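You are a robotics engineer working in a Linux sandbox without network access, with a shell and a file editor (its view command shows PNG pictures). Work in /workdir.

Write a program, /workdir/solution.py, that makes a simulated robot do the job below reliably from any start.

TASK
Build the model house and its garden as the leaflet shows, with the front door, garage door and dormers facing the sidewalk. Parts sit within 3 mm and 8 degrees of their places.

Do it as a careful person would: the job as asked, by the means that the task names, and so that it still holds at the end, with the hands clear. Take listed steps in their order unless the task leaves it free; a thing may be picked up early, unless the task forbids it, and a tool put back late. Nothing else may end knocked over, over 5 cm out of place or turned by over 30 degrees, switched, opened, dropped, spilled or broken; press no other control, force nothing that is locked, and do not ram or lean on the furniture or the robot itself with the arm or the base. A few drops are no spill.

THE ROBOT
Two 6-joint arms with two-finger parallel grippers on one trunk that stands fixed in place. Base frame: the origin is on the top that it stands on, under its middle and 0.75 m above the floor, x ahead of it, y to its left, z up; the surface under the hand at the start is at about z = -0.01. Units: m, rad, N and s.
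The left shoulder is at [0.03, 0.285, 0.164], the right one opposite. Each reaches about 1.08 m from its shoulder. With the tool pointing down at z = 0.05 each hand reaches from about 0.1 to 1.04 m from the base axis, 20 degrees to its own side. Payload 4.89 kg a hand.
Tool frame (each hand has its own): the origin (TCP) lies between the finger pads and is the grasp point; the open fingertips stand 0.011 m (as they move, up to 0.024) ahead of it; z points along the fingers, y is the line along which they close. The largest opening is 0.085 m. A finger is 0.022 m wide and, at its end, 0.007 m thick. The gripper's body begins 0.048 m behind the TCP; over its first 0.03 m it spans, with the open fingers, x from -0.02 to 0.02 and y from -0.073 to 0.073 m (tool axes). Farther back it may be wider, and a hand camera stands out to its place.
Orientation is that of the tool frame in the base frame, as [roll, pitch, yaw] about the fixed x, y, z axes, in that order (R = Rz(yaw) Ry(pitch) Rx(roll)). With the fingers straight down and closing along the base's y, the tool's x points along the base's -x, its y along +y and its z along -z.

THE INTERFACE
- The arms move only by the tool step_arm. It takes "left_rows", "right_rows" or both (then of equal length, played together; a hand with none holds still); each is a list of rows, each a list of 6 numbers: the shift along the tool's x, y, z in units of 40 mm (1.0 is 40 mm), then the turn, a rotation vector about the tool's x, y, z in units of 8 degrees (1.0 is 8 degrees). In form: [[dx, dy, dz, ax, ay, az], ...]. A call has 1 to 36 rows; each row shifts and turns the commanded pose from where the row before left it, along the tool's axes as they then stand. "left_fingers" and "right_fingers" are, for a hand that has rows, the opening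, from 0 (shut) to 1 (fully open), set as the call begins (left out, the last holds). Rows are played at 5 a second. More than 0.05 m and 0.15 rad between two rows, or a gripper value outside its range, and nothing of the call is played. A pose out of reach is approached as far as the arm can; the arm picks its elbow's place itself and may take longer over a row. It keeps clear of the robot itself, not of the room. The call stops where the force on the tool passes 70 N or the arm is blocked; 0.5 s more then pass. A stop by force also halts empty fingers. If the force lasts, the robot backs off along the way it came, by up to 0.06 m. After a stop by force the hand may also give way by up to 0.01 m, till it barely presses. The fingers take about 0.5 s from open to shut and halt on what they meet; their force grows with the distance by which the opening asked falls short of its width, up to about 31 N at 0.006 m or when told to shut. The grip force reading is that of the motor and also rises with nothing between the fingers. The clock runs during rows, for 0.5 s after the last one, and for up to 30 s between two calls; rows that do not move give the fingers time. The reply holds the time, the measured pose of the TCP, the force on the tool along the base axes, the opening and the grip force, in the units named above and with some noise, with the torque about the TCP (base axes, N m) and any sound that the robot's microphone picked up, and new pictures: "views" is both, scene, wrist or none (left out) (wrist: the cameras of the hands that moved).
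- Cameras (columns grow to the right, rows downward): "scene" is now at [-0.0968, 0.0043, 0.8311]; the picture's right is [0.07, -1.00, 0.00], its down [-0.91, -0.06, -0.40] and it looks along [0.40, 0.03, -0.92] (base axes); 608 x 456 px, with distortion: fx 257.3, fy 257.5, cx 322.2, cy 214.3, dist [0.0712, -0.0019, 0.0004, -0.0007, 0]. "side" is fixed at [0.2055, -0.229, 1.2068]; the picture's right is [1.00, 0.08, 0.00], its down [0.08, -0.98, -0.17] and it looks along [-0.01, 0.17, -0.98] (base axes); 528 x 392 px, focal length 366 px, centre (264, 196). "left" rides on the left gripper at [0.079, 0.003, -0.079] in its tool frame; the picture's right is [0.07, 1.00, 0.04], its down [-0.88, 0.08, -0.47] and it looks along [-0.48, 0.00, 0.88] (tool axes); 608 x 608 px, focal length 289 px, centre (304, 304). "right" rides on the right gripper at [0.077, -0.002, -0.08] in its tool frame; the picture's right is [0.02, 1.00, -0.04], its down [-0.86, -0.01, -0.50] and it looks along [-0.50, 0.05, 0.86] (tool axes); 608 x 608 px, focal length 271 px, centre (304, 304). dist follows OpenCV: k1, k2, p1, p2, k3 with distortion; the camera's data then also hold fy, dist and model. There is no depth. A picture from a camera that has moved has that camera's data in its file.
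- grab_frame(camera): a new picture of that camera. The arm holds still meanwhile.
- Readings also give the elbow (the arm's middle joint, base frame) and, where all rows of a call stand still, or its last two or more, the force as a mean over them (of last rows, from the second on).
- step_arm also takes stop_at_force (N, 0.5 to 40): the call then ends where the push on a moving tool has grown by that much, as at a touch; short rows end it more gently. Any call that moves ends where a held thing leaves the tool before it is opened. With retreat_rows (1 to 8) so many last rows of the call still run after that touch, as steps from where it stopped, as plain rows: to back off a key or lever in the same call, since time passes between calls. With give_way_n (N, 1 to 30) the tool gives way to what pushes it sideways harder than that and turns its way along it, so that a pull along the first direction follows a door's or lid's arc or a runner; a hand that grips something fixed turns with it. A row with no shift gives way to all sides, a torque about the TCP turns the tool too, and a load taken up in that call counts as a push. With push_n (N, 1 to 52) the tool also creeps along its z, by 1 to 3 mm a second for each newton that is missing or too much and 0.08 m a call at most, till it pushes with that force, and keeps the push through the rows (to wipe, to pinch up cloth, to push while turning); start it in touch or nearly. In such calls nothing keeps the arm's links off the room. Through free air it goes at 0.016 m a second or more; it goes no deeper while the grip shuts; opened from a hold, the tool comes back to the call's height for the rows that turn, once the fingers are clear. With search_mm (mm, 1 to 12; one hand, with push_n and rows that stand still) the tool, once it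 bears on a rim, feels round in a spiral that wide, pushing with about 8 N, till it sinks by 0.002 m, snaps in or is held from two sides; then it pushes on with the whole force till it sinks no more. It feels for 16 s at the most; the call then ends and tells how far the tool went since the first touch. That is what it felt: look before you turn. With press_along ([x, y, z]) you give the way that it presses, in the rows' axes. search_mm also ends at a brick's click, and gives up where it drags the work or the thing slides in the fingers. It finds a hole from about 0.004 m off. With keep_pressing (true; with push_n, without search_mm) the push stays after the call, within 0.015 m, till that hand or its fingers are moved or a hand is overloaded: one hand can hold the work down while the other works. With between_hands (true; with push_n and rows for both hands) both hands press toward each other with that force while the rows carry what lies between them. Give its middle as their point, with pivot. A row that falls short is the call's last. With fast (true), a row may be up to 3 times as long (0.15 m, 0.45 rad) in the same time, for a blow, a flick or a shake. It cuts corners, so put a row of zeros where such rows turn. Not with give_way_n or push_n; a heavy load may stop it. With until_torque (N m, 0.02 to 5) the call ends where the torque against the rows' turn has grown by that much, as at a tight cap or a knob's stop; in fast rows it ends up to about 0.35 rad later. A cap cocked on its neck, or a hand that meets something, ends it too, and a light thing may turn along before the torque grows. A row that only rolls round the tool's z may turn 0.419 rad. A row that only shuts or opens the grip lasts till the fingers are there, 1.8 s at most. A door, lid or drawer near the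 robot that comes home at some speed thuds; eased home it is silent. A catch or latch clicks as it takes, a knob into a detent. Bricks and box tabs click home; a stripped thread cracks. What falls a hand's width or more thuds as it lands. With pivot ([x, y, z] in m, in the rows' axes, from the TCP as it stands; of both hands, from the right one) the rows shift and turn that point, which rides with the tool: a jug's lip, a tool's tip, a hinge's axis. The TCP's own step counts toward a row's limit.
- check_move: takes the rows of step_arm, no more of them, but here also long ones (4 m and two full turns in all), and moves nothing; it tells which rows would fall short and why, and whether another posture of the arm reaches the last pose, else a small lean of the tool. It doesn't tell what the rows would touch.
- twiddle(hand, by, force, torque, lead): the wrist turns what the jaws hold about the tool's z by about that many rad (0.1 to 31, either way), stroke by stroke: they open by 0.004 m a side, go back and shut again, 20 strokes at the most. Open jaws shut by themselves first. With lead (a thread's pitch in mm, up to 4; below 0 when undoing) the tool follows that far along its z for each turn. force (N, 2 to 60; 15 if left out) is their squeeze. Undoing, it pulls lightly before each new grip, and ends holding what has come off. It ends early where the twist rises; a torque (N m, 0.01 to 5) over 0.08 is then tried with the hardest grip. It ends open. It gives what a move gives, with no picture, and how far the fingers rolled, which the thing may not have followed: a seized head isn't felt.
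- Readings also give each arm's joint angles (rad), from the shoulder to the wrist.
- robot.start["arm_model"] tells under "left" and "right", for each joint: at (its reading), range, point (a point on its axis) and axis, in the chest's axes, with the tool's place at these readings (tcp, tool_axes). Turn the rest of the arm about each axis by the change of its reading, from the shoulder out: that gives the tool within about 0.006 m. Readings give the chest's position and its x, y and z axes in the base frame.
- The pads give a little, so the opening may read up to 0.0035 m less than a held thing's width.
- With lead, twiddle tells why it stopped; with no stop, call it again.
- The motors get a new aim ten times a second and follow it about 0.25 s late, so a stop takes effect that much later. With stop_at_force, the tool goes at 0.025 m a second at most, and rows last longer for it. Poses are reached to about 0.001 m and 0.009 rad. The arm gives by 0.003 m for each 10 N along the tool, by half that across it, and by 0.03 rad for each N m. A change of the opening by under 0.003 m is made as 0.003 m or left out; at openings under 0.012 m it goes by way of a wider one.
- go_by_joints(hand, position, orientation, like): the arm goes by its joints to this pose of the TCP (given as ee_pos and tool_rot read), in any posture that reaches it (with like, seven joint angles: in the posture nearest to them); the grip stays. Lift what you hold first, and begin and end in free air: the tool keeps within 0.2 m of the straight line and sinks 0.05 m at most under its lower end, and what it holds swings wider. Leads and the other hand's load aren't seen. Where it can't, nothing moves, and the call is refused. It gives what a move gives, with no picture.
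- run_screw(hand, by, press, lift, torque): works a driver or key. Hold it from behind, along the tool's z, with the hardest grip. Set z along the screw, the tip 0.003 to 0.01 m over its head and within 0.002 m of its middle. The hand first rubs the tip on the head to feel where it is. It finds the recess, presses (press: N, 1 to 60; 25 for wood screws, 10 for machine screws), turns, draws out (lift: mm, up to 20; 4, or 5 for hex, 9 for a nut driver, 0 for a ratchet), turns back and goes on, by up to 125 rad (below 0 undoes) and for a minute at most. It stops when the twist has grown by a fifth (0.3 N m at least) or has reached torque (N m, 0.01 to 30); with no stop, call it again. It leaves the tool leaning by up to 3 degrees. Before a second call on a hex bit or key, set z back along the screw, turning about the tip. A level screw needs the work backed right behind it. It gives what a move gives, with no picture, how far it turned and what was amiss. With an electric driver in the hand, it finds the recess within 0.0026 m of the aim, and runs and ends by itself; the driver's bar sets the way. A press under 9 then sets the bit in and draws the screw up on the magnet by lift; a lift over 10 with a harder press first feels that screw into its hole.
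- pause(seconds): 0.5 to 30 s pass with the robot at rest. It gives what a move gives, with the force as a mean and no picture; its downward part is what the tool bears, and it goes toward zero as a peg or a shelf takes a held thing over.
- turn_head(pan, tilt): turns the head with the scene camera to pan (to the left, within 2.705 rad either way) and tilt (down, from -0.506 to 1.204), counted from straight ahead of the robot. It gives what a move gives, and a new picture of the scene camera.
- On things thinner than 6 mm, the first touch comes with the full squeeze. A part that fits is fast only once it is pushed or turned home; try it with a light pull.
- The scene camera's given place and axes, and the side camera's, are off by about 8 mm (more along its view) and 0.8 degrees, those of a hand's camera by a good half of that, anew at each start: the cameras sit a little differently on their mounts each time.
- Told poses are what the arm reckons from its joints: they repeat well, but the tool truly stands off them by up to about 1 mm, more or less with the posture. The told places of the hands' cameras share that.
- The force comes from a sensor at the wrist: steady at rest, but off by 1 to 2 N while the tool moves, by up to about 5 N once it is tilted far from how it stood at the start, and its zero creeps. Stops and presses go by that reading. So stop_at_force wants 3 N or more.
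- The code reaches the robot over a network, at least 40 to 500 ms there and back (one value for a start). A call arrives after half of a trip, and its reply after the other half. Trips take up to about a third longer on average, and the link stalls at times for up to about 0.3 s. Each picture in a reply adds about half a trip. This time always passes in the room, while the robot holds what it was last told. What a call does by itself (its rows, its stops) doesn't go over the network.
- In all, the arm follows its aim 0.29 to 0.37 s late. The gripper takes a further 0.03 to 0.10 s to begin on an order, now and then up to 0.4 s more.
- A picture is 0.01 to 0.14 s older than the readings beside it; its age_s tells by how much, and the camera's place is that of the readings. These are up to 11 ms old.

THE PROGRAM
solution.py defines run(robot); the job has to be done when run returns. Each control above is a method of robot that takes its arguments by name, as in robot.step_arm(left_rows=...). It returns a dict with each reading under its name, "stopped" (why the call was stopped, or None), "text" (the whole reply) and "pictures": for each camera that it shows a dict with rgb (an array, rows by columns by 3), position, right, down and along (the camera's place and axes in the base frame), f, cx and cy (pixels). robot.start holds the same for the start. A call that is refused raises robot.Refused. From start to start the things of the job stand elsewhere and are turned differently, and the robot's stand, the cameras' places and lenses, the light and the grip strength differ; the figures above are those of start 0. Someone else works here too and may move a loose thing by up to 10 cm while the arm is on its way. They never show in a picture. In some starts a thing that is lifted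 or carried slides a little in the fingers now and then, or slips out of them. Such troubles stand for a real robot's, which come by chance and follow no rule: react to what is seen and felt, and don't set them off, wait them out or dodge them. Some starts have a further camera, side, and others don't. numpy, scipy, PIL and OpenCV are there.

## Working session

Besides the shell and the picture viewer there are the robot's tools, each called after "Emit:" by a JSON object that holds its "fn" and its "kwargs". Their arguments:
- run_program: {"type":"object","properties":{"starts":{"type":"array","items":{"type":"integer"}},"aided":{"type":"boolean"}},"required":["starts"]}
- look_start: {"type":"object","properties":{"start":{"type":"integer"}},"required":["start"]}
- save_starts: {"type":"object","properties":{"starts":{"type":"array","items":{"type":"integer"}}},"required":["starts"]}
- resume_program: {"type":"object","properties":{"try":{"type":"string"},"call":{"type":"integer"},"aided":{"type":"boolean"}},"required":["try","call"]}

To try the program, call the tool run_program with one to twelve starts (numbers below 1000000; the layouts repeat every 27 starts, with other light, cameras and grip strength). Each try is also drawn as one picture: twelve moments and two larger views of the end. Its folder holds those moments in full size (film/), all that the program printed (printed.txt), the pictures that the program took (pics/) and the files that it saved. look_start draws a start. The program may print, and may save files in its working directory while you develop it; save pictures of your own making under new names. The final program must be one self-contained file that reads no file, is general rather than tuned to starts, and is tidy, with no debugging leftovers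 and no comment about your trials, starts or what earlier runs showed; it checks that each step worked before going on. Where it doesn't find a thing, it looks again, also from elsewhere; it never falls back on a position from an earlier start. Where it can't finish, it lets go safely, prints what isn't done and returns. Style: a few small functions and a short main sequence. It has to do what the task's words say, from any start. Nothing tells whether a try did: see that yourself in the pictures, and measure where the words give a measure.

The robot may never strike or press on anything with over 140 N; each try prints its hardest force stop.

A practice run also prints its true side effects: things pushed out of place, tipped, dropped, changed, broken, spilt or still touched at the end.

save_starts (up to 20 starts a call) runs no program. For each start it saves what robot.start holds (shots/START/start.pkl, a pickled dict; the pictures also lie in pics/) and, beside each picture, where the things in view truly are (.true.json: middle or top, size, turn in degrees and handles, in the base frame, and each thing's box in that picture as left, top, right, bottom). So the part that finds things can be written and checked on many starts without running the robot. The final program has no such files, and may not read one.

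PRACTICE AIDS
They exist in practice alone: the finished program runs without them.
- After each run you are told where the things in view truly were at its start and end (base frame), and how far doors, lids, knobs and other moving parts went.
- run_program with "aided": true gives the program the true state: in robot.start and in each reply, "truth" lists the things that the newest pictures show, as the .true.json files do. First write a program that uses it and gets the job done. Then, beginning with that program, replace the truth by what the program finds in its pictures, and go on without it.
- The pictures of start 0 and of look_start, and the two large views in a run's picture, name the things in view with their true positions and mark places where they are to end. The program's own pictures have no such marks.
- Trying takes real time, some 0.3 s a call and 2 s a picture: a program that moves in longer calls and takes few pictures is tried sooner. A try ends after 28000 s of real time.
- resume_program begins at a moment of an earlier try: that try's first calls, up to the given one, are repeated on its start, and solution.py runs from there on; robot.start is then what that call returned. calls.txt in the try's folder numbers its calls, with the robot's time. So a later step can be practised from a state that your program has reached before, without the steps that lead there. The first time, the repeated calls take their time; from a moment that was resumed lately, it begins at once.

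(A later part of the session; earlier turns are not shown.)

```bash
cd /workdir; cat src/f_robot.py
```

```text
# ----------------------------------------------------------------- the robot
# Its links and hands are pictured as balls: x, y, z and radius.

OPEN = 0.085
ROUGH_HAND = np.array([(0, 0, -0.11, 0.05), (0.085, 0, -0.092, 0.022), (-0.05, 0, -0.1, 0.025),
                       *product([0], (-0.05, 0.05), (-0.075, -0.04, -0.005), [0.025])])


def strung(a, b, radius, count):
    middles = np.linspace(a, b, count, axis=-2)
    return np.concatenate([middles, np.full_like(middles[..., :1], radius)], -1)


def stuffed(low, high, radius):
    """Balls that fill a box."""
    lines = [np.linspace(a + 0.8 * radius, b - 0.8 * radius, int((b - a) / (1.6 * radius) + 0.8))
             for a, b in zip(low, high)]
    return np.array(list(product(*lines, [radius])))


def fingertips(width):
    """How far the fingertips stand ahead of the TCP."""
    return np.sqrt(0.0575 ** 2 - (width / 2 - 0.0057) ** 2) - 0.033


@cache
def hand_balls(width):
    y, z = 500 * width, 1000 * fingertips(width)
    finger = np.vstack([
        stuffed((-11, y, z - 3.2), (11, y + 7, z), 2), stuffed((-11, y + 1, z - 22), (11, y + 8, z - 3), 4.5),
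        stuffed((-11, y + 1, z - 40), (11, y + 14, z - 21), 5),
        stuffed((-14, y + 1, z - 57), (14, y + 33, z - 41), 9),
        *[strung((x, y + 7.5, z - 46), (x, 13, -77), 9, 5) for x in (-12, 12)],
        strung((0, y + 24, z - 54), (0, 54 + y / 6, -65 - y / 2), 14, 3)])
    body = [*[strung((0, side, -92), (0, side, -150), 36, 3) for side in (-10, 10)],
            stuffed((-32, -18, -72), (32, 18, -51), 8),
            strung((85, 0, -92), (45, 0, -125), 20, 3), strung((-50, -10, -105), (-50, 10, -105), 20, 2)]
    return np.vstack([finger, finger * (1, -1, 1, 1), *body]) / 1000


def placed(T, balls):
    middles = apply(T, balls[:, :3])
    return np.concatenate([middles, np.broadcast_to(balls[:, 3:], middles[..., :1].shape)], -1)


def gap_between(a, b):
    """The least gap between two sets of balls, for each of many postures."""
    p, q = a[..., :3], b[..., :3]
    squares = dot(p, p)[..., None] + dot(q, q)[..., None, :] - 2 * p @ np.swapaxes(q, -1, -2)
    return (np.sqrt(abs(squares)) - a[..., 3:] - b[..., None, :, 3]).min((-1, -2))


def behind(balls, eye, rays, slack):
    """Which of the rays from the eye pass one of the balls within the slack."""
    sight, radius = balls[:, :3] - eye, balls[:, 3] + slack
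    apart = norm(sight, axis=1) > radius + 0.015
    return (rays @ sight[apart].T > np.sqrt((dot(sight, sight) - radius ** 2)[apart])).any(-1)


def camera_pose(picture):
    axes = np.c_[picture["right"], picture["down"], picture["along"]]
    return pose(picture["position"], Rotation.from_matrix(axes).as_matrix())


class Arm:
    """One arm: its last readings, what it can reach, and its moves and pictures."""

    def __init__(self, robot, name):
        self.robot, self.name, self.other, self.barred = robot, name, None, []
        self.frame, self.opening, self.held, self.hold = np.eye(4), robot.start[name + "_width"], None, None
        self.shoulder = np.add(robot.start["chest position"], robot.start["arm_model"][name]["point"][0])
        self.side = np.sign(self.shoulder[1])
        away = 140 * DEG * self.side
        self.parked = pose(self.shoulder + 0.48 * heading(away) + 0.19 * Z, turn(away * Z) @ DOWN)
        self.read(robot.start)
        self.camera = robot.start["pictures"][name]
        self.mount = inv(self.T) @ camera_pose(self.camera)
        self.lens, self.slack, self.white = np.eye(4), 0.008, None

    def read(self, reply):
        name = self.name
        axes = Rotation.from_euler("xyz", reply[name + "_tool_rot"]).as_matrix()
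        self.T, self.width = self.frame @ pose(reply[name + "_ee_pos"], axes), reply[name + "_width"]
        if self.held:
            self.held.T = self.T @ self.hold

    def wrist(self, place, z):
        """The wrist's middle, the direction of the elbow's axis and that of the wrist's second axis."""
        middle = place - 0.242 * z
        x, y, _ = np.moveaxis(middle - self.shoulder, -1, 0)
        across = heading(np.arctan2(y, x) + self.side * np.arcsin(np.minimum(0.134 / np.hypot(x, y), 1)) + 90 * DEG)
        return middle, across, unit(np.cross(z, across))

    def links(self, T):
        """The balls of base and upper arm, of the forearm and of the wrist, and how well T is in reach."""
        z, shoulder = T[..., :3, 2], self.shoulder + 0 * place_of(T)
        middle, across, axis = self.wrist(place_of(T), z)
        end, inward, ahead = middle - 0.1 * axis, -self.side * across, np.cross(across, Z)
        out, up = dot(end - shoulder, ahead), (end - shoulder)[..., 2]
        span = np.hypot(out, up)
        lean = np.arctan2(out, up) - np.arccos(np.clip((0.425 ** 2 - 0.392 ** 2 + span ** 2) / (0.85 * span), -1, 1))
        elbow = shoulder + 0.425 * (np.sin(lean)[..., None] * ahead + np.cos(lean)[..., None] * Z)
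        upper = [strung(shoulder - 0.14 * Z, shoulder + 0.02 * Z, 0.062, 5),
                 strung(shoulder + 0.04 * inward, shoulder + 0.158 * inward, 0.062, 4),
                 strung(shoulder + 0.138 * inward, elbow + 0.138 * inward, 0.053, 12)]
        fore = [strung(elbow + 0.027 * inward, elbow + 0.147 * inward, 0.06, 3),
                strung(elbow + 0.007 * inward, end - 0.127 * inward, 0.042, 10)]
        wrist = [strung(end - 0.147 * inward, end, 0.042, 5), strung(end, middle + 0.01 * axis, 0.042, 4),
                 strung(middle - 0.02 * z, middle + 0.1 * z, 0.042, 4)]
        leeway = np.min([0.809 - span, out - 0.046, dot(middle - shoulder, ahead) - 0.076,
                         (0.9 - abs(dot(z, across))) / 5, (3.02 - abs(self.bearings(T)[..., 6])) / 5,
                         np.maximum(ahead[..., 0], self.side * ahead[..., 1] - 0.2) / 5], 0)
        return *(np.concatenate(group, -2) for group in (upper, fore, wrist)), leeway

    def balls(self, T):
        return np.concatenate([*self.links(T)[:3], placed(T, hand_balls(self.width))], -2)

    def leeway(self, poses):
        """How far each pose is from the end of the arm's reach, or from too close to itself or the other arm."""
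        upper, fore, wrist, leeway = self.links(poses)
        hand, other = placed(poses, ROUGH_HAND), np.vstack(self.other.links(self.other.parked)[:2])
        for a, b, least in ((wrist, upper, 0.046), (hand, upper, 0.034), (hand, fore, 0.03),
                            (wrist, other, 0.035), (hand, other, 0.033), (fore, other, 0.035)):
            leeway = np.minimum(leeway, gap_between(a, b) - least)
        return leeway

    def bearings(self, T):
        """A pose as angle, distance and height from the shoulder, direction of the fingers, and roll."""
        x, y, height = np.moveaxis(place_of(T) - self.shoulder, -1, 0)
        angle, z = np.arctan2(y, x), T[..., :3, 2]
        axis = self.wrist(place_of(T), z)[2]
        return np.stack([angle, np.hypot(x, y), height, dot(z, heading(angle)), dot(z, heading(angle + 90 * DEG)),
                         z[..., 2], np.arctan2(dot(axis, T[..., :3, 1]), -dot(axis, T[..., :3, 0]))], -1)

    def poses_at(self, bearings):
        angle, distance, height, out, aside, up, roll = bearings.T[..., None]
        ahead = heading(angle[:, 0])
        place = self.shoulder + distance * ahead + height * Z
        z = unit(out * ahead + aside * np.cross(Z, ahead) + up * Z)
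        axis = self.wrist(place, z)[2]
        x = -axis * np.cos(roll) - np.cross(z, axis) * np.sin(roll)
        return pose(place, np.stack([x, np.cross(z, x), z], -1))

    def way(self, a, b, stride):
        """Poses at most a stride apart that lead from one pose to another, easing out and in."""
        a, b = self.bearings(np.array([a, b]))
        rough = self.poses_at(np.linspace(a, b, 21))
        hops = inv(rough[:-1]) @ rough[1:]
        count = int(20 * max(norm(place_of(hops), axis=1).max(), norm(turn_of(hops), axis=1).max() / 3) / stride) + 1
        shares = np.convolve(np.ones(count), (0.25, 0.5, 0.25)).cumsum() / count
        return self.poses_at(a + np.outer(shares, b - a))

    def move(self, *stops, stride=0.047, opening=None, wait=0, **guards):
        """Sets the fingers, moves through the stops and stands for some rows; tells what cut that short."""
        poses = [self.T]
        if opening is not None and abs(min(opening, OPEN) - self.opening) > 1e-4:
            self.opening = float(np.clip(opening, 0.0005, OPEN))
            guards[self.name + "_fingers"] = self.opening / OPEN
            poses *= 4
        for stop in stops:
            poses += list(self.way(poses[-1], stop, stride))
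        hops = [inv(a) @ b for a, b in pairwise(poses + poses[-1:] * wait)]
        rows = [np.r_[place_of(hop) / 0.04, turn_of(hop) / (8 * DEG)].round(9).tolist() for hop in hops]
        for first in range(0, len(rows), 36):
            reply = self.robot.step_arm(**{self.name + "_rows": rows[first:first + 36]}, **guards)
            self.read(reply)
            if self.held and (self.width < self.opening + 0.0006 or "left the tool" in str(reply["stopped"])):
                self.held = None
                raise Setback("a part slipped out of the fingers")
            if reply["stopped"]:
                return reply["stopped"]
        return None

    def set_fingers(self, opening):
        self.move(opening=opening, wait=2)

    def blank_view(self, T, balls):
        """A view without a picture, free wherever the balls don't cover it."""
        view = View(T, self.camera["f"], np.array([self.camera["cx"], self.camera["cy"]]) - 0.5)
        rows, columns = self.camera["rgb"].shape[:2]
        rays = view.rays(np.dstack(np.meshgrid(np.arange(0.5, columns, 2), np.arange(0.5, rows, 2))))
        slack = np.where(balls[:, 3] > 0.04, 0.016, self.slack)
        covered = np.array([behind(balls, view.eye, row, slack) for row in rays]).repeat(2, 0).repeat(2, 1)
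        return replace(view, free=ndimage.binary_erosion(~covered[:rows, :columns], iterations=2))

    def look(self):
        """A new view, tinted so that the table, which fills most of the first one, is grey."""
        picture = self.robot.grab_frame(camera=self.name)["pictures"][self.name]
        self.T = self.frame @ camera_pose(picture) @ inv(self.mount)
        image = cv2.GaussianBlur(np.asarray(picture["rgb"], np.uint8), (0, 0), 0.6)
        robot = np.vstack([self.balls(self.T), self.other.balls(self.other.T)])
        view = self.blank_view(self.T @ self.mount @ self.lens, robot)
        if self.white is None:
            self.white = np.percentile(image[view.free], 65, axis=0).astype(np.float32)
        return replace(view, image=image, gain=TABLE_SHADE / self.white)
```

```bash
cd /workdir; cat src/g_scene.py
```

```text
# ------------------------------------------------- getting about above the table

CLEAR, ROOMY, DARING = 0.015, 0.024, 0.012


class Scene:
    """The arms and all that is known to stand around them."""

    def __init__(self, robot):
        self.arms = left, right = Arm(robot, "left"), Arm(robot, "right")
        left.other, right.other = right, left
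        self.table, self.scale, self.unknown = -0.005, 0.001, 0.29
        self.trunk = [Thing(shape, pose(place * (X + Y), np.eye(3) / 1000))
                      for shape, place in ((POST, 0), *product((FOOT, STAND), (left.shoulder, right.shoulder)))]
        self.fixed, self.built, self.loose, self.views, self.top = self.trunk, [], [], [], None
        self.vantages = iter(grid((0.28, 0.38, 0.33), (0, 0.2, -0.15)))

    def things(self, *but):
        return [thing for thing in self.fixed + self.built + self.loose if thing not in but]

    def missing(self):
        kit = Counter([RACK, *(step.shape for step in STEPS)])
        return list((kit - Counter(thing.shape for thing in self.things())).elements())

    def to_do(self):
        return [step for step in STEPS if all(part.step is not step for part in self.built)]

    def seat(self, step):
        return self.built[0].T @ pose(step.seat)


class Obstacles:
    """Tells how much room an arm and its load have among the things; daring uses up some of the arm's margins."""

    def __init__(self, scene, *but, daring=0.0):
        self.floor, self.daring = scene.table + scene.unknown, daring
        self.points = KDTree(np.vstack([apply(thing.T, thing.shape.points) for thing in scene.things(*but)]),
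                             balanced_tree=False)

    def gap(self, balls, enough=0.03):
        gaps = np.where(balls[..., 3] < 0.05, balls[..., 2] - balls[..., 3] - self.floor, enough).min(1)
        for radius in np.unique(balls[:1, :, 3]):
            middles = balls[:, balls[0, :, 3] == radius, :3]
            gaps = np.minimum(gaps, self.points.query(middles, distance_upper_bound=radius + enough)[0].min(1) - radius)
        return gaps

    def hand_gap(self, poses, width, load=(), enough=0.03):
        return self.gap(placed(poses, np.vstack([hand_balls(min(width, OPEN)), *load])), enough)

    def leeway(self, arm, poses):
        return np.minimum(arm.leeway(poses), self.gap(np.concatenate(arm.links(poses)[:3], 1)[:, 10:]) - 0.018)

    def allow(self, arm, poses, least, width, load=(), spare=0.0):
        """Which of the poses the arm can take while hand and load keep the least gap."""
        fine = self.hand_gap(poses, width, load, abs(least) + 1e-4) > least
        for T in arm.barred:
            fine &= remoteness(poses, T) > 0.02
        if fine.any():
            fine[fine] = self.leeway(arm, poses[fine]) > spare - self.daring
        return fine


def remoteness(poses, T):
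    """About how far the hand's parts have to go from one pose to others."""
    return norm((poses - T) * (0.1, 0.1, 0.1, 1), axis=(-2, -1))


def load_balls(shape, hold):
    return [np.pad(apply(hold, np.vstack([some(shape.corners, 40), some(shape.points, 120)])), ((0, 0), (0, 1)))]


def load_of(arm):
    return load_balls(arm.held.shape, arm.hold) if arm.held else []


def gaps_to_bases(arm, poses):
    """How far the arm's load, if it has one, keeps from the joints at the foot of both arms."""
    joints = np.array([(*each.shoulder[:2], 0.08, 0.1) for each in (arm, arm.other)])
    return [gap_between(placed(poses, balls), joints) for balls in load_of(arm)]


def reach(arm, *stops, wait=2, **options):
    """Moves as told and makes sure that the hand got there; if not, it backs off and that pose isn't tried again."""
    start = arm.T
    stopped = arm.move(*stops, wait=wait, **options)
    if stopped or norm(place_of(arm.T - stops[-1])) > 0.012:
        way = np.concatenate([arm.way(a, b, 0.005) for a, b in pairwise((start, *stops))])
        arm.move(*way[remoteness(way, arm.T).argmin()::-4][1:4], stride=0.012)
        arm.barred.append(stops[-1])
        raise Setback(stopped or "the arm fell short")


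def backed(T, distance):
    """The pose drawn back upward, square to the line along which the fingers close."""
    return pose(np.multiply.outer(distance, unit(Z - T[2, 1] * T[:3, 1]))) @ T


def headroom(arm, T, obstacles, width, load=(), least=0.0):
    """How far the hand has to back off from a pose to be in free air; zero if it can't."""
    distances = np.arange(0.005, 0.17, 0.005)
    free = obstacles.allow(arm, backed(T, distances), CLEAR, width, load)
    way = backed(T, distances[:free.argmax() + 1])
    return distances[free.argmax()] * (free.any() and obstacles.allow(arm, way, least, width).all())


def rise(scene, arm, opening):
    """Draws the hand back till it is in free air, also with such an opening."""
    poses, obstacles = backed(arm.T, np.arange(0, 0.2, 0.005)), Obstacles(scene)
    gaps = [obstacles.hand_gap(poses, width, load_of(arm)) for width in np.linspace(arm.width, opening, 4).round(3)]
    gaps += map(np.minimum.accumulate, gaps_to_bases(arm, poses))
    if steps := np.minimum(np.min(gaps, 0), CLEAR).argmax():
        arm.move(poses[steps], stride=0.012)


def route(arm, goal, clear):
    """Stops with clear stretches between: none, or ones higher up, or else ones found by chance from both ends."""
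    ends = arm.bearings(np.array([arm.T, goal]))
    for height, distance in product(np.arange(ends[:, 2].min(), 0.25, 0.02), (None, 0.4)):
        stops = np.linspace(*ends, 4)
        stops[:, 2], stops[1:3, 1] = np.maximum(stops[:, 2], height), distance
        stops = [arm.T, *arm.poses_at(stops if distance else stops[::3]), goal]
        if all(clear(a, b, stride) for stride in (0.06, 0.008) for a, b in pairwise(stops)):
            return stops
    chance, trees = np.random.default_rng(len(arm.barred)), ([[arm.T]], [[goal]])
    for side in (0, 1) * 1000:
        aim = ends[0] + chance.random() * (ends[1] - ends[0]) + chance.normal(size=7) * (0.2, 0, 0, 0.2, 0.2, 0, 0.5)
        aim[1:3] = chance.uniform((0.25, -0.1), (0.8, 0.35))
        chain = min(trees[side], key=lambda chain: remoteness(arm.poses_at(aim[None])[0], chain[-1]))
        stop = arm.poses_at(np.linspace(arm.bearings(chain[-1]), aim, 20))[chance.choice((1, 3, 8, 19))]
        if clear(chain[-1], stop):
            trees[side].append([*chain, stop])
            first, last = (min(tree, key=lambda chain: remoteness(stop, chain[-1])) for tree in trees)
            if clear(first[-1], last[-1]):
                return first + last[::-1]
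    arm.barred.append(goal)
    raise Setback("no free way was found")


def travel(scene, arm, goal, opening=None):
    """Goes to the goal through free air, once the other arm is out of the way."""
    if norm(place_of(arm.other.T - arm.other.parked)) > 0.02 and goal is not arm.parked:
        travel(scene, arm.other, arm.other.parked)
    obstacles, load, width = Obstacles(scene), load_of(arm), opening or arm.width
    rise(scene, arm, width)

    def room(poses):
        return np.array([obstacles.hand_gap(poses, width, load) - ROOMY, obstacles.leeway(arm, poses),
                         *(gaps - CLEAR for gaps in gaps_to_bases(arm, poses))])

    def clear(a, b, stride=0.008):
        way = arm.way(a, b, stride)
        needed = np.min([has + 0.12 * remoteness(way, end) - 0.003 for end, has in ends], 0)
        return (stride > 0.05 or clear(a, b, 0.06)) and (room(way) > np.minimum(needed, 0)).all()

    ends = [(end, room(end[None])) for end in (arm.T, goal)]
    stops = route(arm, goal, clear)
    for k in range(len(stops) - 2, 0, -1):
        if clear(stops[k - 1], stops[k + 1]):
            del stops[k]
    reach(arm, *stops[1:], opening=opening)


# ------------------------------------------------------------- looking around


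def aimed(arm, target, roll, tilt, distance):
    """The tool's pose for a picture of the target; roll and tilt, in degrees, say from which side."""
    x, y, _ = target - arm.shoulder
    axes = turn((np.arctan2(y, x) + arm.side * roll * DEG) * Z) @ turn(-tilt * DEG * Y) @ DOWN
    return pose(target - axes @ (place_of(arm.mount) + distance * turn(-12 * DEG * Y) @ Z), axes)


def in_sight(scene, view, spots, sight):
    seen = view.shows(spots) & (norm(spots - view.eye, axis=1) < sight)
    seen[seen] = ~hidden_by(scene.fixed + scene.built, view, spots[seen])
    return seen


def lookouts(scene, arm, spots, distance):
    """Free poses of the arm, each with its camera's place and the spots that it would show."""
    poses = np.array([aimed(arm, spot, roll, tilt, distance) for spot in some(spots, 12 + len(spots) // 16)
                      for roll in range(-135, 181, 45) for tilt in (-10, 20, 40)])
    blank = arm.blank_view(arm.mount @ arm.lens, hand_balls(OPEN))
    for T in poses[Obstacles(scene).allow(arm, poses, 1.5 * CLEAR, OPEN, spare=0.01)]:
        view = replace(blank, T=T @ blank.T)
        covered = behind(np.vstack(arm.links(T)[:2]), view.eye, unit(spots - view.eye), 0.025)
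        yield arm, T, view.eye, in_sight(scene, view, spots, 1.35 * distance) & ~covered


def look_at(scene, spots, distance, times, views=()):
    """Takes pictures till each spot has been seen so many times, from different sides."""
    options = [option for arm in scene.arms for option in lookouts(scene, arm, spots, distance)]
    views, wanted = list(views), np.full(len(spots), float(times))
    for count in range(60 if options else 0):
        if count == len(views):
            worth = np.array([seen @ np.maximum(wanted, 0) for *_, seen in options])
            if worth.max() <= 0.008 * len(spots):
                break
            cost = [0.3 + norm(place_of(T - arm.T)) + 0.15 * norm(axes_of(T) - axes_of(arm.T)) for arm, T, *_ in options]
            arm, T, *_ = options.pop(np.argmax(worth / np.square(cost) * (worth > 0.008 * len(spots))))
            travel(scene, arm, T, OPEN)
            views.append(arm.look())
        wanted -= in_sight(scene, views[count], spots, 1.35 * distance)
        options = [option for option in options if norm(option[2] - views[count].eye) > 0.3 * distance]
        if not options:
            break
    return views


def grid(xs, ys, z=0.0):
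    return np.array(list(product(xs, ys, [z])))


def find_plate(scene, arm):
    """A first idea of where the base plate lies, from high above the table."""
    for spot in scene.vantages:
        travel(scene, arm, aimed(arm, spot, 50, 5, 0.42), OPEN)
        view = arm.look()
        layers = Layers([view], grid((0, 0.7), (-0.5, 0.5), scene.table), 0.006, sight=0.6)
        for plate in layers.guesses(PLATE, pose(PLATE_HEIGHT * scene.scale * Z, np.eye(3) * scene.scale), 1):
            say("plate guess", colours_seen(plate, view).mean())
            if colours_seen(plate, view).mean() > 0.4:
                return plate
    raise Setback("the base plate wasn't found")


def circle_plate(scene, arm, plate):
    """Views of the plate from all sides."""
    poses = np.array([aimed(arm, apply(plate.T, x * X), *side) for x, *side in (
        (0, 160, 0, 0.26), (70, 90, 20, 0.25), (0, 45, 25, 0.33), (-90, 20, -5, 0.24), (90, 0, -5, 0.24),
        (-50, -60, 20, 0.25), (0, -120, 15, 0.28))])
    for T in poses[Obstacles(scene).allow(arm, poses, CLEAR, OPEN, spare=0.005)]:
        travel(scene, arm, T, OPEN)
        yield arm.look()


def calibrate(arm, plate, views):
    """Measures the plate, the kit's size and how the arm's camera sits; gives the views set right."""
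    spread = np.array([0.01, 0.01, 0.01, 0, 0, 0.05, 0.05, *[0.005] * 3, *[0.01] * 3, 0.001, 0.001])
    views = [replace(view, T=view.T @ inv(arm.lens)) for view in views]
    for shape, pictures, reaches in ((LAWN, [in_green(view) for view in views], (24, 20, 16, 12, 8, 6, 4, 3)),
                                     (PLATE, views, (3, 2, 1.5))):
        def moved(x):
            return nudge(x[:6], plate.middle) @ plate.T @ pose(axes=np.eye(3) * (1 + x[6]))

        def sights(x):
            T = nudge(np.r_[0 * Z, x[13:], 0], plate.middle) @ moved(x)
            return [(shape, T, replace(view, T=view.T @ arm.lens @ nudge(x[7:13])), ()) for view in pictures]

        found = adjust(sights, spread, reaches)
        plate.T, arm.lens, arm.slack = moved(found), arm.lens @ nudge(found[7:13]), 0
    views = [replace(view, T=view.T @ arm.lens) for view in views]
    say("plate", arm.name, len(views), likeness(plate, views), norm(plate.T[:3, 0]) * 1e5)
    if likeness(plate, views) < FOUND:
        raise Setback("the base plate couldn't be measured")
    return views


def furnish(scene, plate):
    """Takes the kit's size, the table's height and the rough places of leaflet and wall from the plate."""
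    table = pose(apply(plate.T, -PLATE_HEIGHT * Z), axes_of(plate.T) / 1000)
    scene.built, scene.scale, scene.table, scene.unknown = [plate], norm(plate.T[:3, 0]), table[2, 3], 0.1
    scene.fixed = [*scene.trunk, Thing(ROOM, table), Thing(LEAFLET, table @ pose(150 * Y, np.diag((1.5, 1.25, 1.2))))]
    scene.top = apply(table, grid(range(-560, 561, 40), range(-320, 401, 40), 22))


def take_in_room(scene):
    """Measures the plate with each hand's camera, and makes the two arms agree on its place."""
    left, right = scene.arms
    scene.fixed, scene.built, scene.unknown = scene.trunk, [], 0.29
    for arm in scene.arms:
        bearings = arm.bearings(arm.T)
        bearings[1:3] = 0.44, 0.19
        reach(arm, raised(arm.T, 0.03), *arm.poses_at(bearings[None]), wait=0)
    furnish(scene, plate := find_plate(scene, left))
    views, place = calibrate(left, plate, circle_plate(scene, left, plate)), plate.middle
    furnish(scene, plate)
    scene.views = calibrate(right, plate, circle_plate(scene, right, plate))
    furnish(scene, plate)
    scene.views += [replace(view, T=pose(plate.middle - place) @ view.T) for view in views]
    left.frame = pose(plate.middle - place) @ left.frame
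    say("arms differ", (plate.middle - place) * 1e3)
    scene.fixed[-1] = find_leaflet(scene.views, scene.fixed[-2].T)


def check_again(scene, views):
    """Strikes off what the views don't show in its place; a built part vouches for those under it."""
    for thing in scene.loose + sorted(scene.built[1:], key=lambda part: -part.step.seat[2]):
        others = scene.things(thing)
        close = [view for view in best_views(views, thing.top, 7, others) if norm(view.eye - thing.top) < 0.38]
        bears = thing.step and any(part.step.bearer is thing.shape for part in scene.built[1:])
        gone = len(close) > 2 and not bears and (
            not sits(tell(thing, located(thing, close, others, [])), thing.T)
            or frontness(thing, close, others) < -PLAIN_FRONT / 2)
        if gone or not thing.score:
            (scene.built if thing.step else scene.loose).remove(thing)
            say("STRUCK", nm(thing))


def adopt(scene, guesses, views, least):
    """Takes the best guesses for the missing parts, upright ones for choice, doubtful ones after a closer look."""
    refuted = []
    for guess in sorted(guesses, key=lambda thing: -thing.score * (1 if lean_of(thing.T) < 1 else 0.88)):
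        thing, known, closer = replace(guess, step=None), scene.things(), []
        others = [other for other in known if other.shape not in (guess.step and guess.step.bearer, FOOT)]
        others += [other for other in refuted if other.shape is thing.shape]
        if thing.score < least or thing.shape not in scene.missing() or any(overlap(thing, other) for other in others):
            continue
        if thing.score < SURE or abs(frontness(thing, views, known)) < PLAIN_FRONT:
            refuted.append(thing)
            closer = look_at(scene, thing.top[None], 0.19 + 0.4 * scene.unknown, 5)
            closer = [without_edges(view, known) for view in closer or look_at(scene, thing.top[None], 0.28, 5)]
            thing = tell(thing, located(thing, closer, known), "closer")
        if frontness(thing, views + closer, known) < 0:
            thing = turned_round(thing)
        if steps := [step for step in scene.to_do() if step.shape is thing.shape and sits(thing, scene.seat(step))]:
            thing = replace(thing, T=scene.seat(steps[0]), step=steps[0])
        if thing.score > FOUND:
            (scene.built if thing.step else scene.loose).append(thing)
            say("seated" if thing.step else "found", nm(thing), thing.score, frontness(thing, views + closer, known), thing.middle * 1e3, axes_of(thing.T)[2])


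def take_stock(scene, spots, distance, views=()):
    """Looks over a stretch of the table and brings the lists of things up to date; gives the views."""
    def resting(height, upright=False):
        region = spots * (X + Y) + (scene.table + height * scene.scale) * Z
        return on_level(scene.missing(), scene.scale, views, region, scene.things(), upright)

    views = look_at(scene, spots, distance, 3, views)
    check_again(scene, views)
    for _ in range(2):
        if len(scene.missing()) > 2:
            adopt(scene, resting(0, upright=True), views, SURE)
    if scene.missing():
        in_seats = [guess for step in scene.to_do() if step.shape in scene.missing()
                    for guess in near_seat(step, scene.seat(step), views, scene.things())]
        adopt(scene, resting(0) + resting(PLATE_HEIGHT) + in_seats, views, HINT)
    return views


def look_for_parts(scene, places):
    """Looks around the places, then ever farther afield while a part is missing."""
    apart, views = KDTree(np.array(places)[:, :2]).query(scene.top[:, :2])[0], []
    for radius in (0.14, 0.3, 2):
        views = take_stock(scene, scene.top[apart < apart.min() + radius], 0.24, views)
        if set(scene.missing()) <= {RACK}:
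            break
```

```bash
cd /workdir; cat src/h_handling.py src/i_main.py
```

```text
# -------------------------------------------------------------- choosing a grip

TIGHT, TO_TAKE, TO_LET_GO = 0.0015, 0.012, 0.006
ASIDES = (0, -6, 6, -12, 12, -22, 22, -35, 35, -50, 50, -64, 64)
ROLLS, TILTS, STEEP = (0, 90, -90), (0, 90, 15, 30, 45, 60), -0.45


@dataclass
class Grip:
    """A part's pose in the tool's frame, its width, how poor a grip that is, and how much wider the fingers open."""
    hold: np.ndarray
    width: float
    cost: float = 0.0
    play: float = TO_TAKE


@cache
def grips_on(shape, scale, roll):
    """The grips in which both pads bear flat on the shape, the firm, upright and central ones first.

    With a roll of 90 degrees the pads bear on its top and underside, else on its sides."""
    grips = []
    for yaw, tilt in product(range(0, 360 // min(len(shape.turns), 4), 180 if roll else 90), range(-165, 181, 15)):
        frame = turn(yaw * DEG * Z) @ turn(roll * DEG * X)
        axes, heights = frame @ turn(tilt * DEG * Y) @ DOWN, shape.corners @ frame[:, 2]
        skin, flat = shape.skin @ axes * scale, abs(shape.outward @ axes[:, 1]) > 0.97
        for aside, height in product(ASIDES, np.arange(heights.min() + 2.5, heights.max(), 2.5)):
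            tips = frame @ (aside, 0, height) @ axes * scale
            between = (abs(skin[:, 0] - tips[0]) < 0.011) & (abs(skin[:, 2] - tips[2] + 0.016) < 0.016)
            low, high = skin[between, 1].min(initial=1), skin[between, 1].max(initial=-1)
            pads = [skin[between & flat & (abs(skin[:, 1] - side) < 0.0005)] for side in (low, high)]
            width, tips[1], touched = round(high - low, 4), (low + high) / 2, np.vstack(pads)
            if min(map(len, pads)) > 3 and width < OPEN - TO_LET_GO:
                area, middle = 12e6 * np.sqrt(abs(np.linalg.det(np.cov(touched[:, ::2].T)))), touched.mean(0)
                off_pad = abs(middle - tips + 0.009 * Z) @ (50, 0, 20)
                cost = 50 / (area + 30) + (tilt / 50) ** 2 + 30 * abs(frame[:, 0] @ axes @ middle) + off_pad
                grips.append(Grip(pose(fingertips(width) * Z - tips, axes.T * scale), width, cost))
    return sorted(grips, key=lambda grip: grip.cost)


def awkwardness(scene, arm, T):
    """Grows with the wrist's roll and with a view past the fingertips that is blocked."""
    return abs(arm.bearings(T)[6]) ** 2 + 10 * hidden_by(scene.built, View(T @ arm.mount), apply(T, [0.02 * Z])).sum()


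def hands_at(places, arm, grip, *checks):
    """The tool's poses for a part's places, as far as they are free at each (obstacles, opening)."""
    hands = places @ inv(grip.hold)
    hands = hands[hands[:, 2, 2] < STEEP]
    for obstacles, opening in checks:
        hands = hands[obstacles.allow(arm, hands, TIGHT, opening, spare=0.004)] if len(hands) else hands
    return hands


def handiest(scene, hands, arm, load, opened, shut):
    """The least awkward of the tool's poses from which it can draw back, both open and loaded."""
    for hand in sorted(hands, key=lambda T: awkwardness(scene, arm, T))[:6]:
        if headroom(arm, hand, *opened, least=TIGHT) and headroom(arm, hand, *shut, load):
            return hand
    return None


def plan_carry(scene, part, places, daring=0.0, roll=0):
    """An arm and a grip that take the part to one of the places, and the part's pose at both ends."""
    others, everything = Obstacles(scene, part, daring=daring), Obstacles(scene, daring=daring)
    arms = sorted(scene.arms, key=lambda arm: abs(norm((part.middle - arm.shoulder)[:2]) - 0.45))
    grips = [grip for grip in grips_on(part.shape, scene.scale, roll)
             if (places[:, 2, :3] @ grip.hold[2, :3]).min() < STEEP * scene.scale ** 2]
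    for grip, arm in product(grips, arms):
        grip = replace(grip, play=TO_TAKE - 0.6 * daring)
        taking, shut, leaving = (everything, grip.width + grip.play), (others, grip.width), (others, grip.width + TO_LET_GO)
        starts = hands_at(part.T @ part.shape.turns, arm, grip, taking, shut)
        if len(starts) and len(ends := hands_at(places, arm, grip, leaving, shut)):
            load = load_balls(part.shape, grip.hold)
            hands = handiest(scene, starts, arm, load, taking, shut), handiest(scene, ends, arm, load, leaving, shut)
            if all(hand is not None for hand in hands):
                return arm, grip, *(hands @ grip.hold)
    return None


def landing(shape, T):
    """How far from upright a shape comes to rest when it is let go in a pose, or within a few degrees of it."""
    hull, ups = ConvexHull(shape.corners).equations, (Z + 0.1 * heading(np.arange(4) * 90 * DEG)) @ axes_of(T)
    faces = np.argmax(ups @ hull[:, :3].T / (hull @ np.r_[shape.skin.mean(0), 1]), 1)
    return np.arccos(np.clip(-hull[faces, 2].max(), -1, 1)) / DEG


def attitudes(tilt):
    return [pose(axes=turn(tilt * DEG * axis)) for axis in ((X, Y, -X, -Y) if tilt else [X])]


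def free_places(scene, part, leans):
    """Poses of the part on roomy spots of the table near the plate, leaning in the given ways."""
    room = Obstacles(scene, part).points.query(scene.top)[0] - part.shape.radius * scene.scale
    spots = scene.top[np.argsort(norm(scene.top - scene.built[0].middle, axis=1) - 5 * np.minimum(room, 0.07))]
    places = []
    for yaw, lean in product(range(0, 360, 45), leans):
        T = pose(axes=turn(yaw * DEG * Z) * scene.scale) @ lean @ pose(-part.shape.middle)
        T = raised(T, scene.table - apply(T, part.shape.corners)[:, 2].min())
        places += list(pose(some(spots[:24], 8) * (X + Y)) @ T)
    return np.array(places)


# --------------------------------------------------------------- handling parts

SQUEEZE = 0.003
NEARBY = (0.002, 0.002, 0, 0, 0, 0.06)
GRIPPED = (0.001, 0.001, 0.0002, 0.002, 0.002, 0.02)
STEADY = (0.0001, 0.0001, 0, 0, 0, 0.003)
SLID = (0.0005, 0.0005, 0.004, 0.01, 0.05, 0.01)
SWUNG = (0.002, 0.0005, 0.003, 0.01, 0.1, 0.01)
SWINGS = (-55, -40, -28, -17, -8, 8, 17, 28, 40, 55)
WARILY, GENTLY = dict(stride=0.004, stop_at_force=6), dict(stride=0.001, stop_at_force=5)


def pick_up(scene, arm, part, grip):
    """Makes sure that the part is still there, grips it and measures how it sits in the fingers."""
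    opening, others = grip.width + grip.play, scene.things(part)
    height = headroom(arm, part.T @ inv(grip.hold), Obstacles(scene, daring=DARING), opening)
    travel(scene, arm, backed(part.T @ inv(grip.hold), height), opening)
    views, part.score = [arm.look()], 0
    there, moved = checked(part, views, others, [], NEARBY), checked(part, views, others, SHIFTS)
    seen = moved if moved.score > 1.08 * there.score else there
    say("hover", seen.score, (seen.middle - part.middle) * 1e3)
    if seen.score < STILL_THERE or norm(seen.middle - part.middle) > 0.004:
        raise Setback("a part is no longer where it was")
    goal = seen.T @ inv(grip.hold)
    reach(arm, backed(goal, height - 0.004), goal, wait=0, **WARILY)
    arm.set_fingers(grip.width - SQUEEZE)
    if not -0.002 < arm.width - grip.width < 0.0025:
        arm.set_fingers(opening)
        raise Setback("the fingers didn't close on a part as they should")
    arm.held = fitted(seen, [arm.look()], GRIPPED, others=others)
    arm.hold = inv(arm.T) @ arm.held.T
    scene.loose.remove(part)
    say("gripped", arm.held.score, (arm.held.middle - seen.middle) @ axes_of(arm.T) * 1e3, arm.width * 1e3, grip.width * 1e3)


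def measure_hold(scene, arm, view, swings=()):
    """Sees whether the held part has slid or swung in the fingers, and how it sits there now."""
    held, across = replace(arm.held, T=arm.T @ arm.hold), arm.T[:3, 1]
    pads, axes = apply(arm.T, (fingertips(arm.width) - 0.005) * Z), np.c_[np.cross(across, Z), across, Z]

    def slid(angle, spread):
        swung = replace(held, T=nudge(np.r_[0 * X, angle * DEG * across], pads) @ held.T)
        found = fitted(swung, [view], (*spread, 0.6 / held.shape.radius), (16, 12, 8, 6, 4, 3, 2), scene.built, axes)
        return replace(found, T=pose(found.middle, axes_of(found.T) * scene.scale) @ pose(-held.shape.middle))

    best = steady = fitted(held, [view], STEADY, (3, 2), scene.built)
    for other, gain, least in ((slid(0, SLID), 1.1, 0), *((slid(angle, SWUNG), 1.2, 0.72) for angle in swings)):
        if other.score > max(gain * steady.score, least, best.score):
            best = other
    say("hold", "SAME" if best is steady else "SWUNG" if norm(turn_of(best.T @ inv(held.T))) > 0.1 else "SLID", steady.score, best.score, (best.middle - held.middle) @ axes_of(arm.T) * 1e3, turn_of(best.T @ inv(held.T)) @ axes_of(arm.T) / DEG)
    arm.held = best
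    arm.hold = inv(arm.T) @ arm.held.T


def seeming_shift(scene, bearer, view):
    """How far the built things of a kind seem to be off their places in a view."""
    middle = np.mean([thing.middle for thing in scene.built if thing.shape is bearer], 0)

    def shift(x, shape):
        return nudge(x[:6], view.eye) @ nudge(x[6:] * (shape is bearer), middle)

    def sights(x):
        return [(thing.shape, shift(x, thing.shape) @ thing.T, view, scene.things(thing)) for thing in scene.built]

    spread = np.array([*[0.0007] * 3, *[0.002] * 3, 0.0004, 0.0004, 0, 0, 0, 0.006])
    return shift(adjust(sights, spread, (4, 3, 2, 1.5)), bearer)


def bring_over(scene, arm, place):
    """Carries the held part to the free air over its place."""
    obstacles = Obstacles(scene, daring=DARING)
    top = headroom(arm, place @ inv(arm.hold), obstacles, arm.width, load_of(arm), -1) or 0.05
    travel(scene, arm, raised(place, top) @ inv(arm.hold))
    measure_hold(scene, arm, arm.look(), SWINGS if arm.held.shape.radius > 60 else ())
    if norm(turn_of(arm.held.T @ inv(place))) > 12 * DEG:
        raise Setback("a part has swung in the fingers")


def come_down(scene, arm, place):
    """Lowers the held part to a place, keeping a little away from the house till the last moment."""
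    goal, outward = place @ inv(arm.hold), place_of(place - scene.seat(STEPS[1])) * (X + Y)
    away = pose(0.003 * outward / (norm(outward) + 0.001))
    reach(arm, away @ arm.T, away @ raised(goal, 0.004), raised(goal, 0.003), goal, **WARILY)


def lower_in(scene, arm, step, aim, left, drop):
    """Lowers the hand gently from a height over its aim; a part passes a high wall at a distance, then follows it."""
    low, high = step.depth * scene.scale, (step.depth + abs(step.wall)) * scene.scale
    to_wall = np.sign(step.wall) * unit(scene.built[0].T[:3, 1])

    def at(height):
        return pose(np.interp(height, (low + 0.003, high - 0.005), (0.0002, -0.0013)) * to_wall + height * Z) @ aim

    lift, start = 0.004 * (left < high + 0.002), min(left, high) + 0.002
    bends = [height for height in (high - 0.005, low + 0.003) if step.wall and height < start]
    if not arm.move(raised(arm.T, lift), at(left + lift), at(start), **WARILY):
        arm.move(*map(at, bends), at(drop - 0.001 if drop else -0.003), **GENTLY)


def put_in(scene, arm, step, seat):
    """Lowers the held part into its seat, trying again in a spiral where it meets a rim; gives the drop that is left."""
    seat = nudge(np.r_[0 * X, 0.08 * DEG * step.wall * unit(scene.built[0].T[:3, 0])], place_of(seat)) @ seat
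    rim = deepest = (step.depth + abs(step.wall)) * scene.scale
    bring_over(scene, arm, seat)
    come_down(scene, arm, raised(seat, rim + 0.005))
    obstacles, centre, aside, misses = Obstacles(scene), 0 * Z, 0 * Z, 0
    drops = np.arange(step.drop, step.depth - 2, 0.5) * scene.scale
    while misses < (22 if deepest == rim else 10):
        view = arm.look()
        measure_hold(scene, arm, view, SWINGS if step.drop and misses else ())
        shift = seeming_shift(scene, step.bearer, without(view, [arm.held]))
        goal = shift @ seat @ inv(arm.hold)
        left = place_of(arm.T - goal)[2]
        free = obstacles.allow(arm, raised(seat @ inv(arm.hold), drops), 0, arm.width, spare=-0.005)
        say("TOUCH", step.name, misses, "left", round(left / scene.scale, 2), "drop", drops[free][:1] * 1e3, "off", place_of(arm.T - goal) @ axes_of(scene.built[0].T) * 1e3, "seat", place_of(shift @ seat - seat) @ axes_of(scene.built[0].T) * 1e3, "x", arm.T[:3, 0] @ axes_of(scene.built[0].T), "aside", aside @ axes_of(scene.built[0].T) * 1e3, arm.name)
        if not free.any() or norm(turn_of(inv(arm.T) @ goal)) > 10 * DEG:
            raise Setback(f"the {step.name} has shifted too far in the fingers")
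        if left < drops[free][0] + 0.0016:
            return drops[free][0]
        if left < min(0.6 * rim, deepest - 0.004):
            deepest, centre, misses = left, aside, 1
        aside = centre + 0.00045 * np.sqrt(misses) * heading(2.4 * misses)
        lower_in(scene, arm, step, pose(aside) @ goal, left, drops[free][0])
        misses += 1
    raise Setback(f"the {step.name} doesn't go in")


def let_go(scene, arm):
    """Opens the fingers; the part counts as loose and in doubt till it has been looked at."""
    scene.loose.append(replace(arm.held, score=0))
    arm.held = None
    arm.set_fingers(arm.width + TO_LET_GO)
    rise(scene, arm, arm.width)


def set_down(scene, arm, place):
    bring_over(scene, arm, place)
    if not arm.move(raised(place, 0.008) @ inv(arm.hold), **WARILY):
        arm.move(raised(place, -0.01) @ inv(arm.hold), **GENTLY)
    let_go(scene, arm)


def put_aside(scene, arm):
    """Sets what the arm holds down on a free spot of the table, or else on whatever is below it."""
    checks = [(Obstacles(scene), arm.width + wider) for wider in (TO_LET_GO, 0)]
    for tilt in range(0, 181, 30):
        hands = hands_at(free_places(scene, arm.held, attitudes(tilt)), arm, Grip(arm.hold, arm.width), *checks)
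        if (hand := handiest(scene, hands, arm, load_of(arm), *checks)) is not None:
            return set_down(scene, arm, hand @ arm.hold)
    arm.move(raised(arm.T, scene.table - place_of(arm.T)[2]), **WARILY)
    return let_go(scene, arm)


def shift_part(scene, part):
    """Takes a part to a free spot of the table, as near upright as can be; tells whether it could."""
    lean = lean_of(part.T)
    for daring, tilt, roll in product((0, DARING / 2, DARING), *((TILTS, ROLLS) if lean > 45 else ([0], [0]))):
        leans = [T for T in attitudes(tilt) if landing(part.shape, T) < (lean - 30 if tilt == 90 else 1)]
        if leans and (plan := plan_carry(scene, part, free_places(scene, part, leans), daring, roll)):
            arm, grip, part.T, place = plan
            say("SHIFT", nm(part), tilt, roll, daring, arm.name, grip.cost)
            pick_up(scene, arm, part, grip)
            set_down(scene, arm, place)
            look_for_parts(scene, [place_of(arm.T)])
            return True
    return False


# ------------------------------------------------------------------- the job


def survey(scene):
    take_stock(scene, scene.top, 0.28, scene.views)
    if scene.missing():
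        take_stock(scene, scene.top, 0.23)
    scene.unknown = 0


def inspect(scene, parts):
    """Looks at built parts from several sides, and makes sure that they sit in their places."""
    count = len(scene.built)
    check_again(scene, look_at(scene, np.array([part.top + 0.003 * Z for part in parts]), 0.22, 3))
    if len(scene.built) < count:
        raise Setback("a part isn't in its place")


def make_room(scene, parts):
    """Shifts one of the parts, or else one of their neighbours, so that another grip can be had."""
    apart = {thing: min(norm(thing.middle - part.middle) for part in parts) for thing in scene.loose}
    neighbours = [thing for thing in sorted(apart, key=apart.get) if apart[thing] < 0.16 and thing.shape is not RACK]
    if not any(shift_part(scene, thing) for thing in neighbours):
        raise Setback("a part can't be gripped where it lies")


def fit_part(scene, step, part):
    """Takes the part to the step's seat and looks whether it stayed there; tells whether a grip served."""
    plan = plan_carry(scene, part, scene.seat(step) @ pose(step.drop * Z) @ step.shape.turns)
    if plan:
        arm, grip, part.T, seat = plan
        seat = seat @ pose(-step.drop * Z)
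        pick_up(scene, arm, part, grip)
        drop = put_in(scene, arm, step, seat)
        let_go(scene, arm)
        scene.built.append(part := replace(scene.loose.pop(), T=seat, score=1, step=step))
        needs_care = drop or len(step.shape.turns) == 1
        if needs_care or not sits(tell(part, checked(part, [arm.look()], scene.things(part), [], GRIPPED), "released"), seat):
            inspect(scene, [part])
    return bool(plan)


def work_on(scene, step):
    """Fits the step's part, or clears away what keeps it from being fitted."""
    nearest = sorted(scene.loose, key=lambda thing: norm(thing.middle - place_of(scene.seat(step))))
    parts = [thing for thing in nearest if thing.shape is step.shape]
    strays = [thing for thing in nearest if PLATE.hides(1000 * Z, apply(inv(scene.built[0].T), [thing.middle]) * (X + Y) - Z)]
    say("=====", step.name)
    snapshot(scene)
    if not parts:
        raise Setback(f"the {step.name} wasn't found")
    if strays and strays != parts[:1]:
        make_room(scene, strays)
    elif not any(fit_part(scene, step, part) for part in parts):
        make_room(scene, parts)


def build(scene):
    """Goes on with the next step, or checks the whole model; tells whether there is more to do."""
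    if steps := scene.to_do():
        work_on(scene, steps[0])
    else:
        inspect(scene, scene.built[1:])
    return bool(steps)


def recover(scene):
    """Frees the hands and looks at what has happened around them."""
    places = [place_of(arm.T) for arm in scene.arms]
    for arm in scene.arms:
        if arm.held:
            put_aside(scene, arm)
            places.append(place_of(arm.T))
    look_for_parts(scene, places)


def clear_hands(scene):
    for arm in scene.arms:
        if arm.held:
            put_aside(scene, arm)
        travel(scene, arm, arm.parked)


def persist(robot, scene, task, remedy=None):
    """Repeats the task till it has no more to do, or has been tried too often without any progress."""
    tries, upset = Counter(), False
    while max(tries.values(), default=0) < 12:
        tries[len(scene.built)] += 1
        try:
            if upset and remedy:
                remedy(scene)
            upset = False
            if not task(scene):
                return True
        except (Setback, robot.Refused) as setback:
            print("Setback:", setback)
            say("SETBACK", setback)
            snapshot(scene)
            upset = True
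    return False


def run(robot):
    scene = Scene(robot)
    if persist(robot, scene, take_in_room) and persist(robot, scene, survey):
        persist(robot, scene, build, recover)
    persist(robot, scene, clear_hands)
    if scene.to_do():
        print("Not in place:", ", ".join(step.name for step in scene.to_do()))
```

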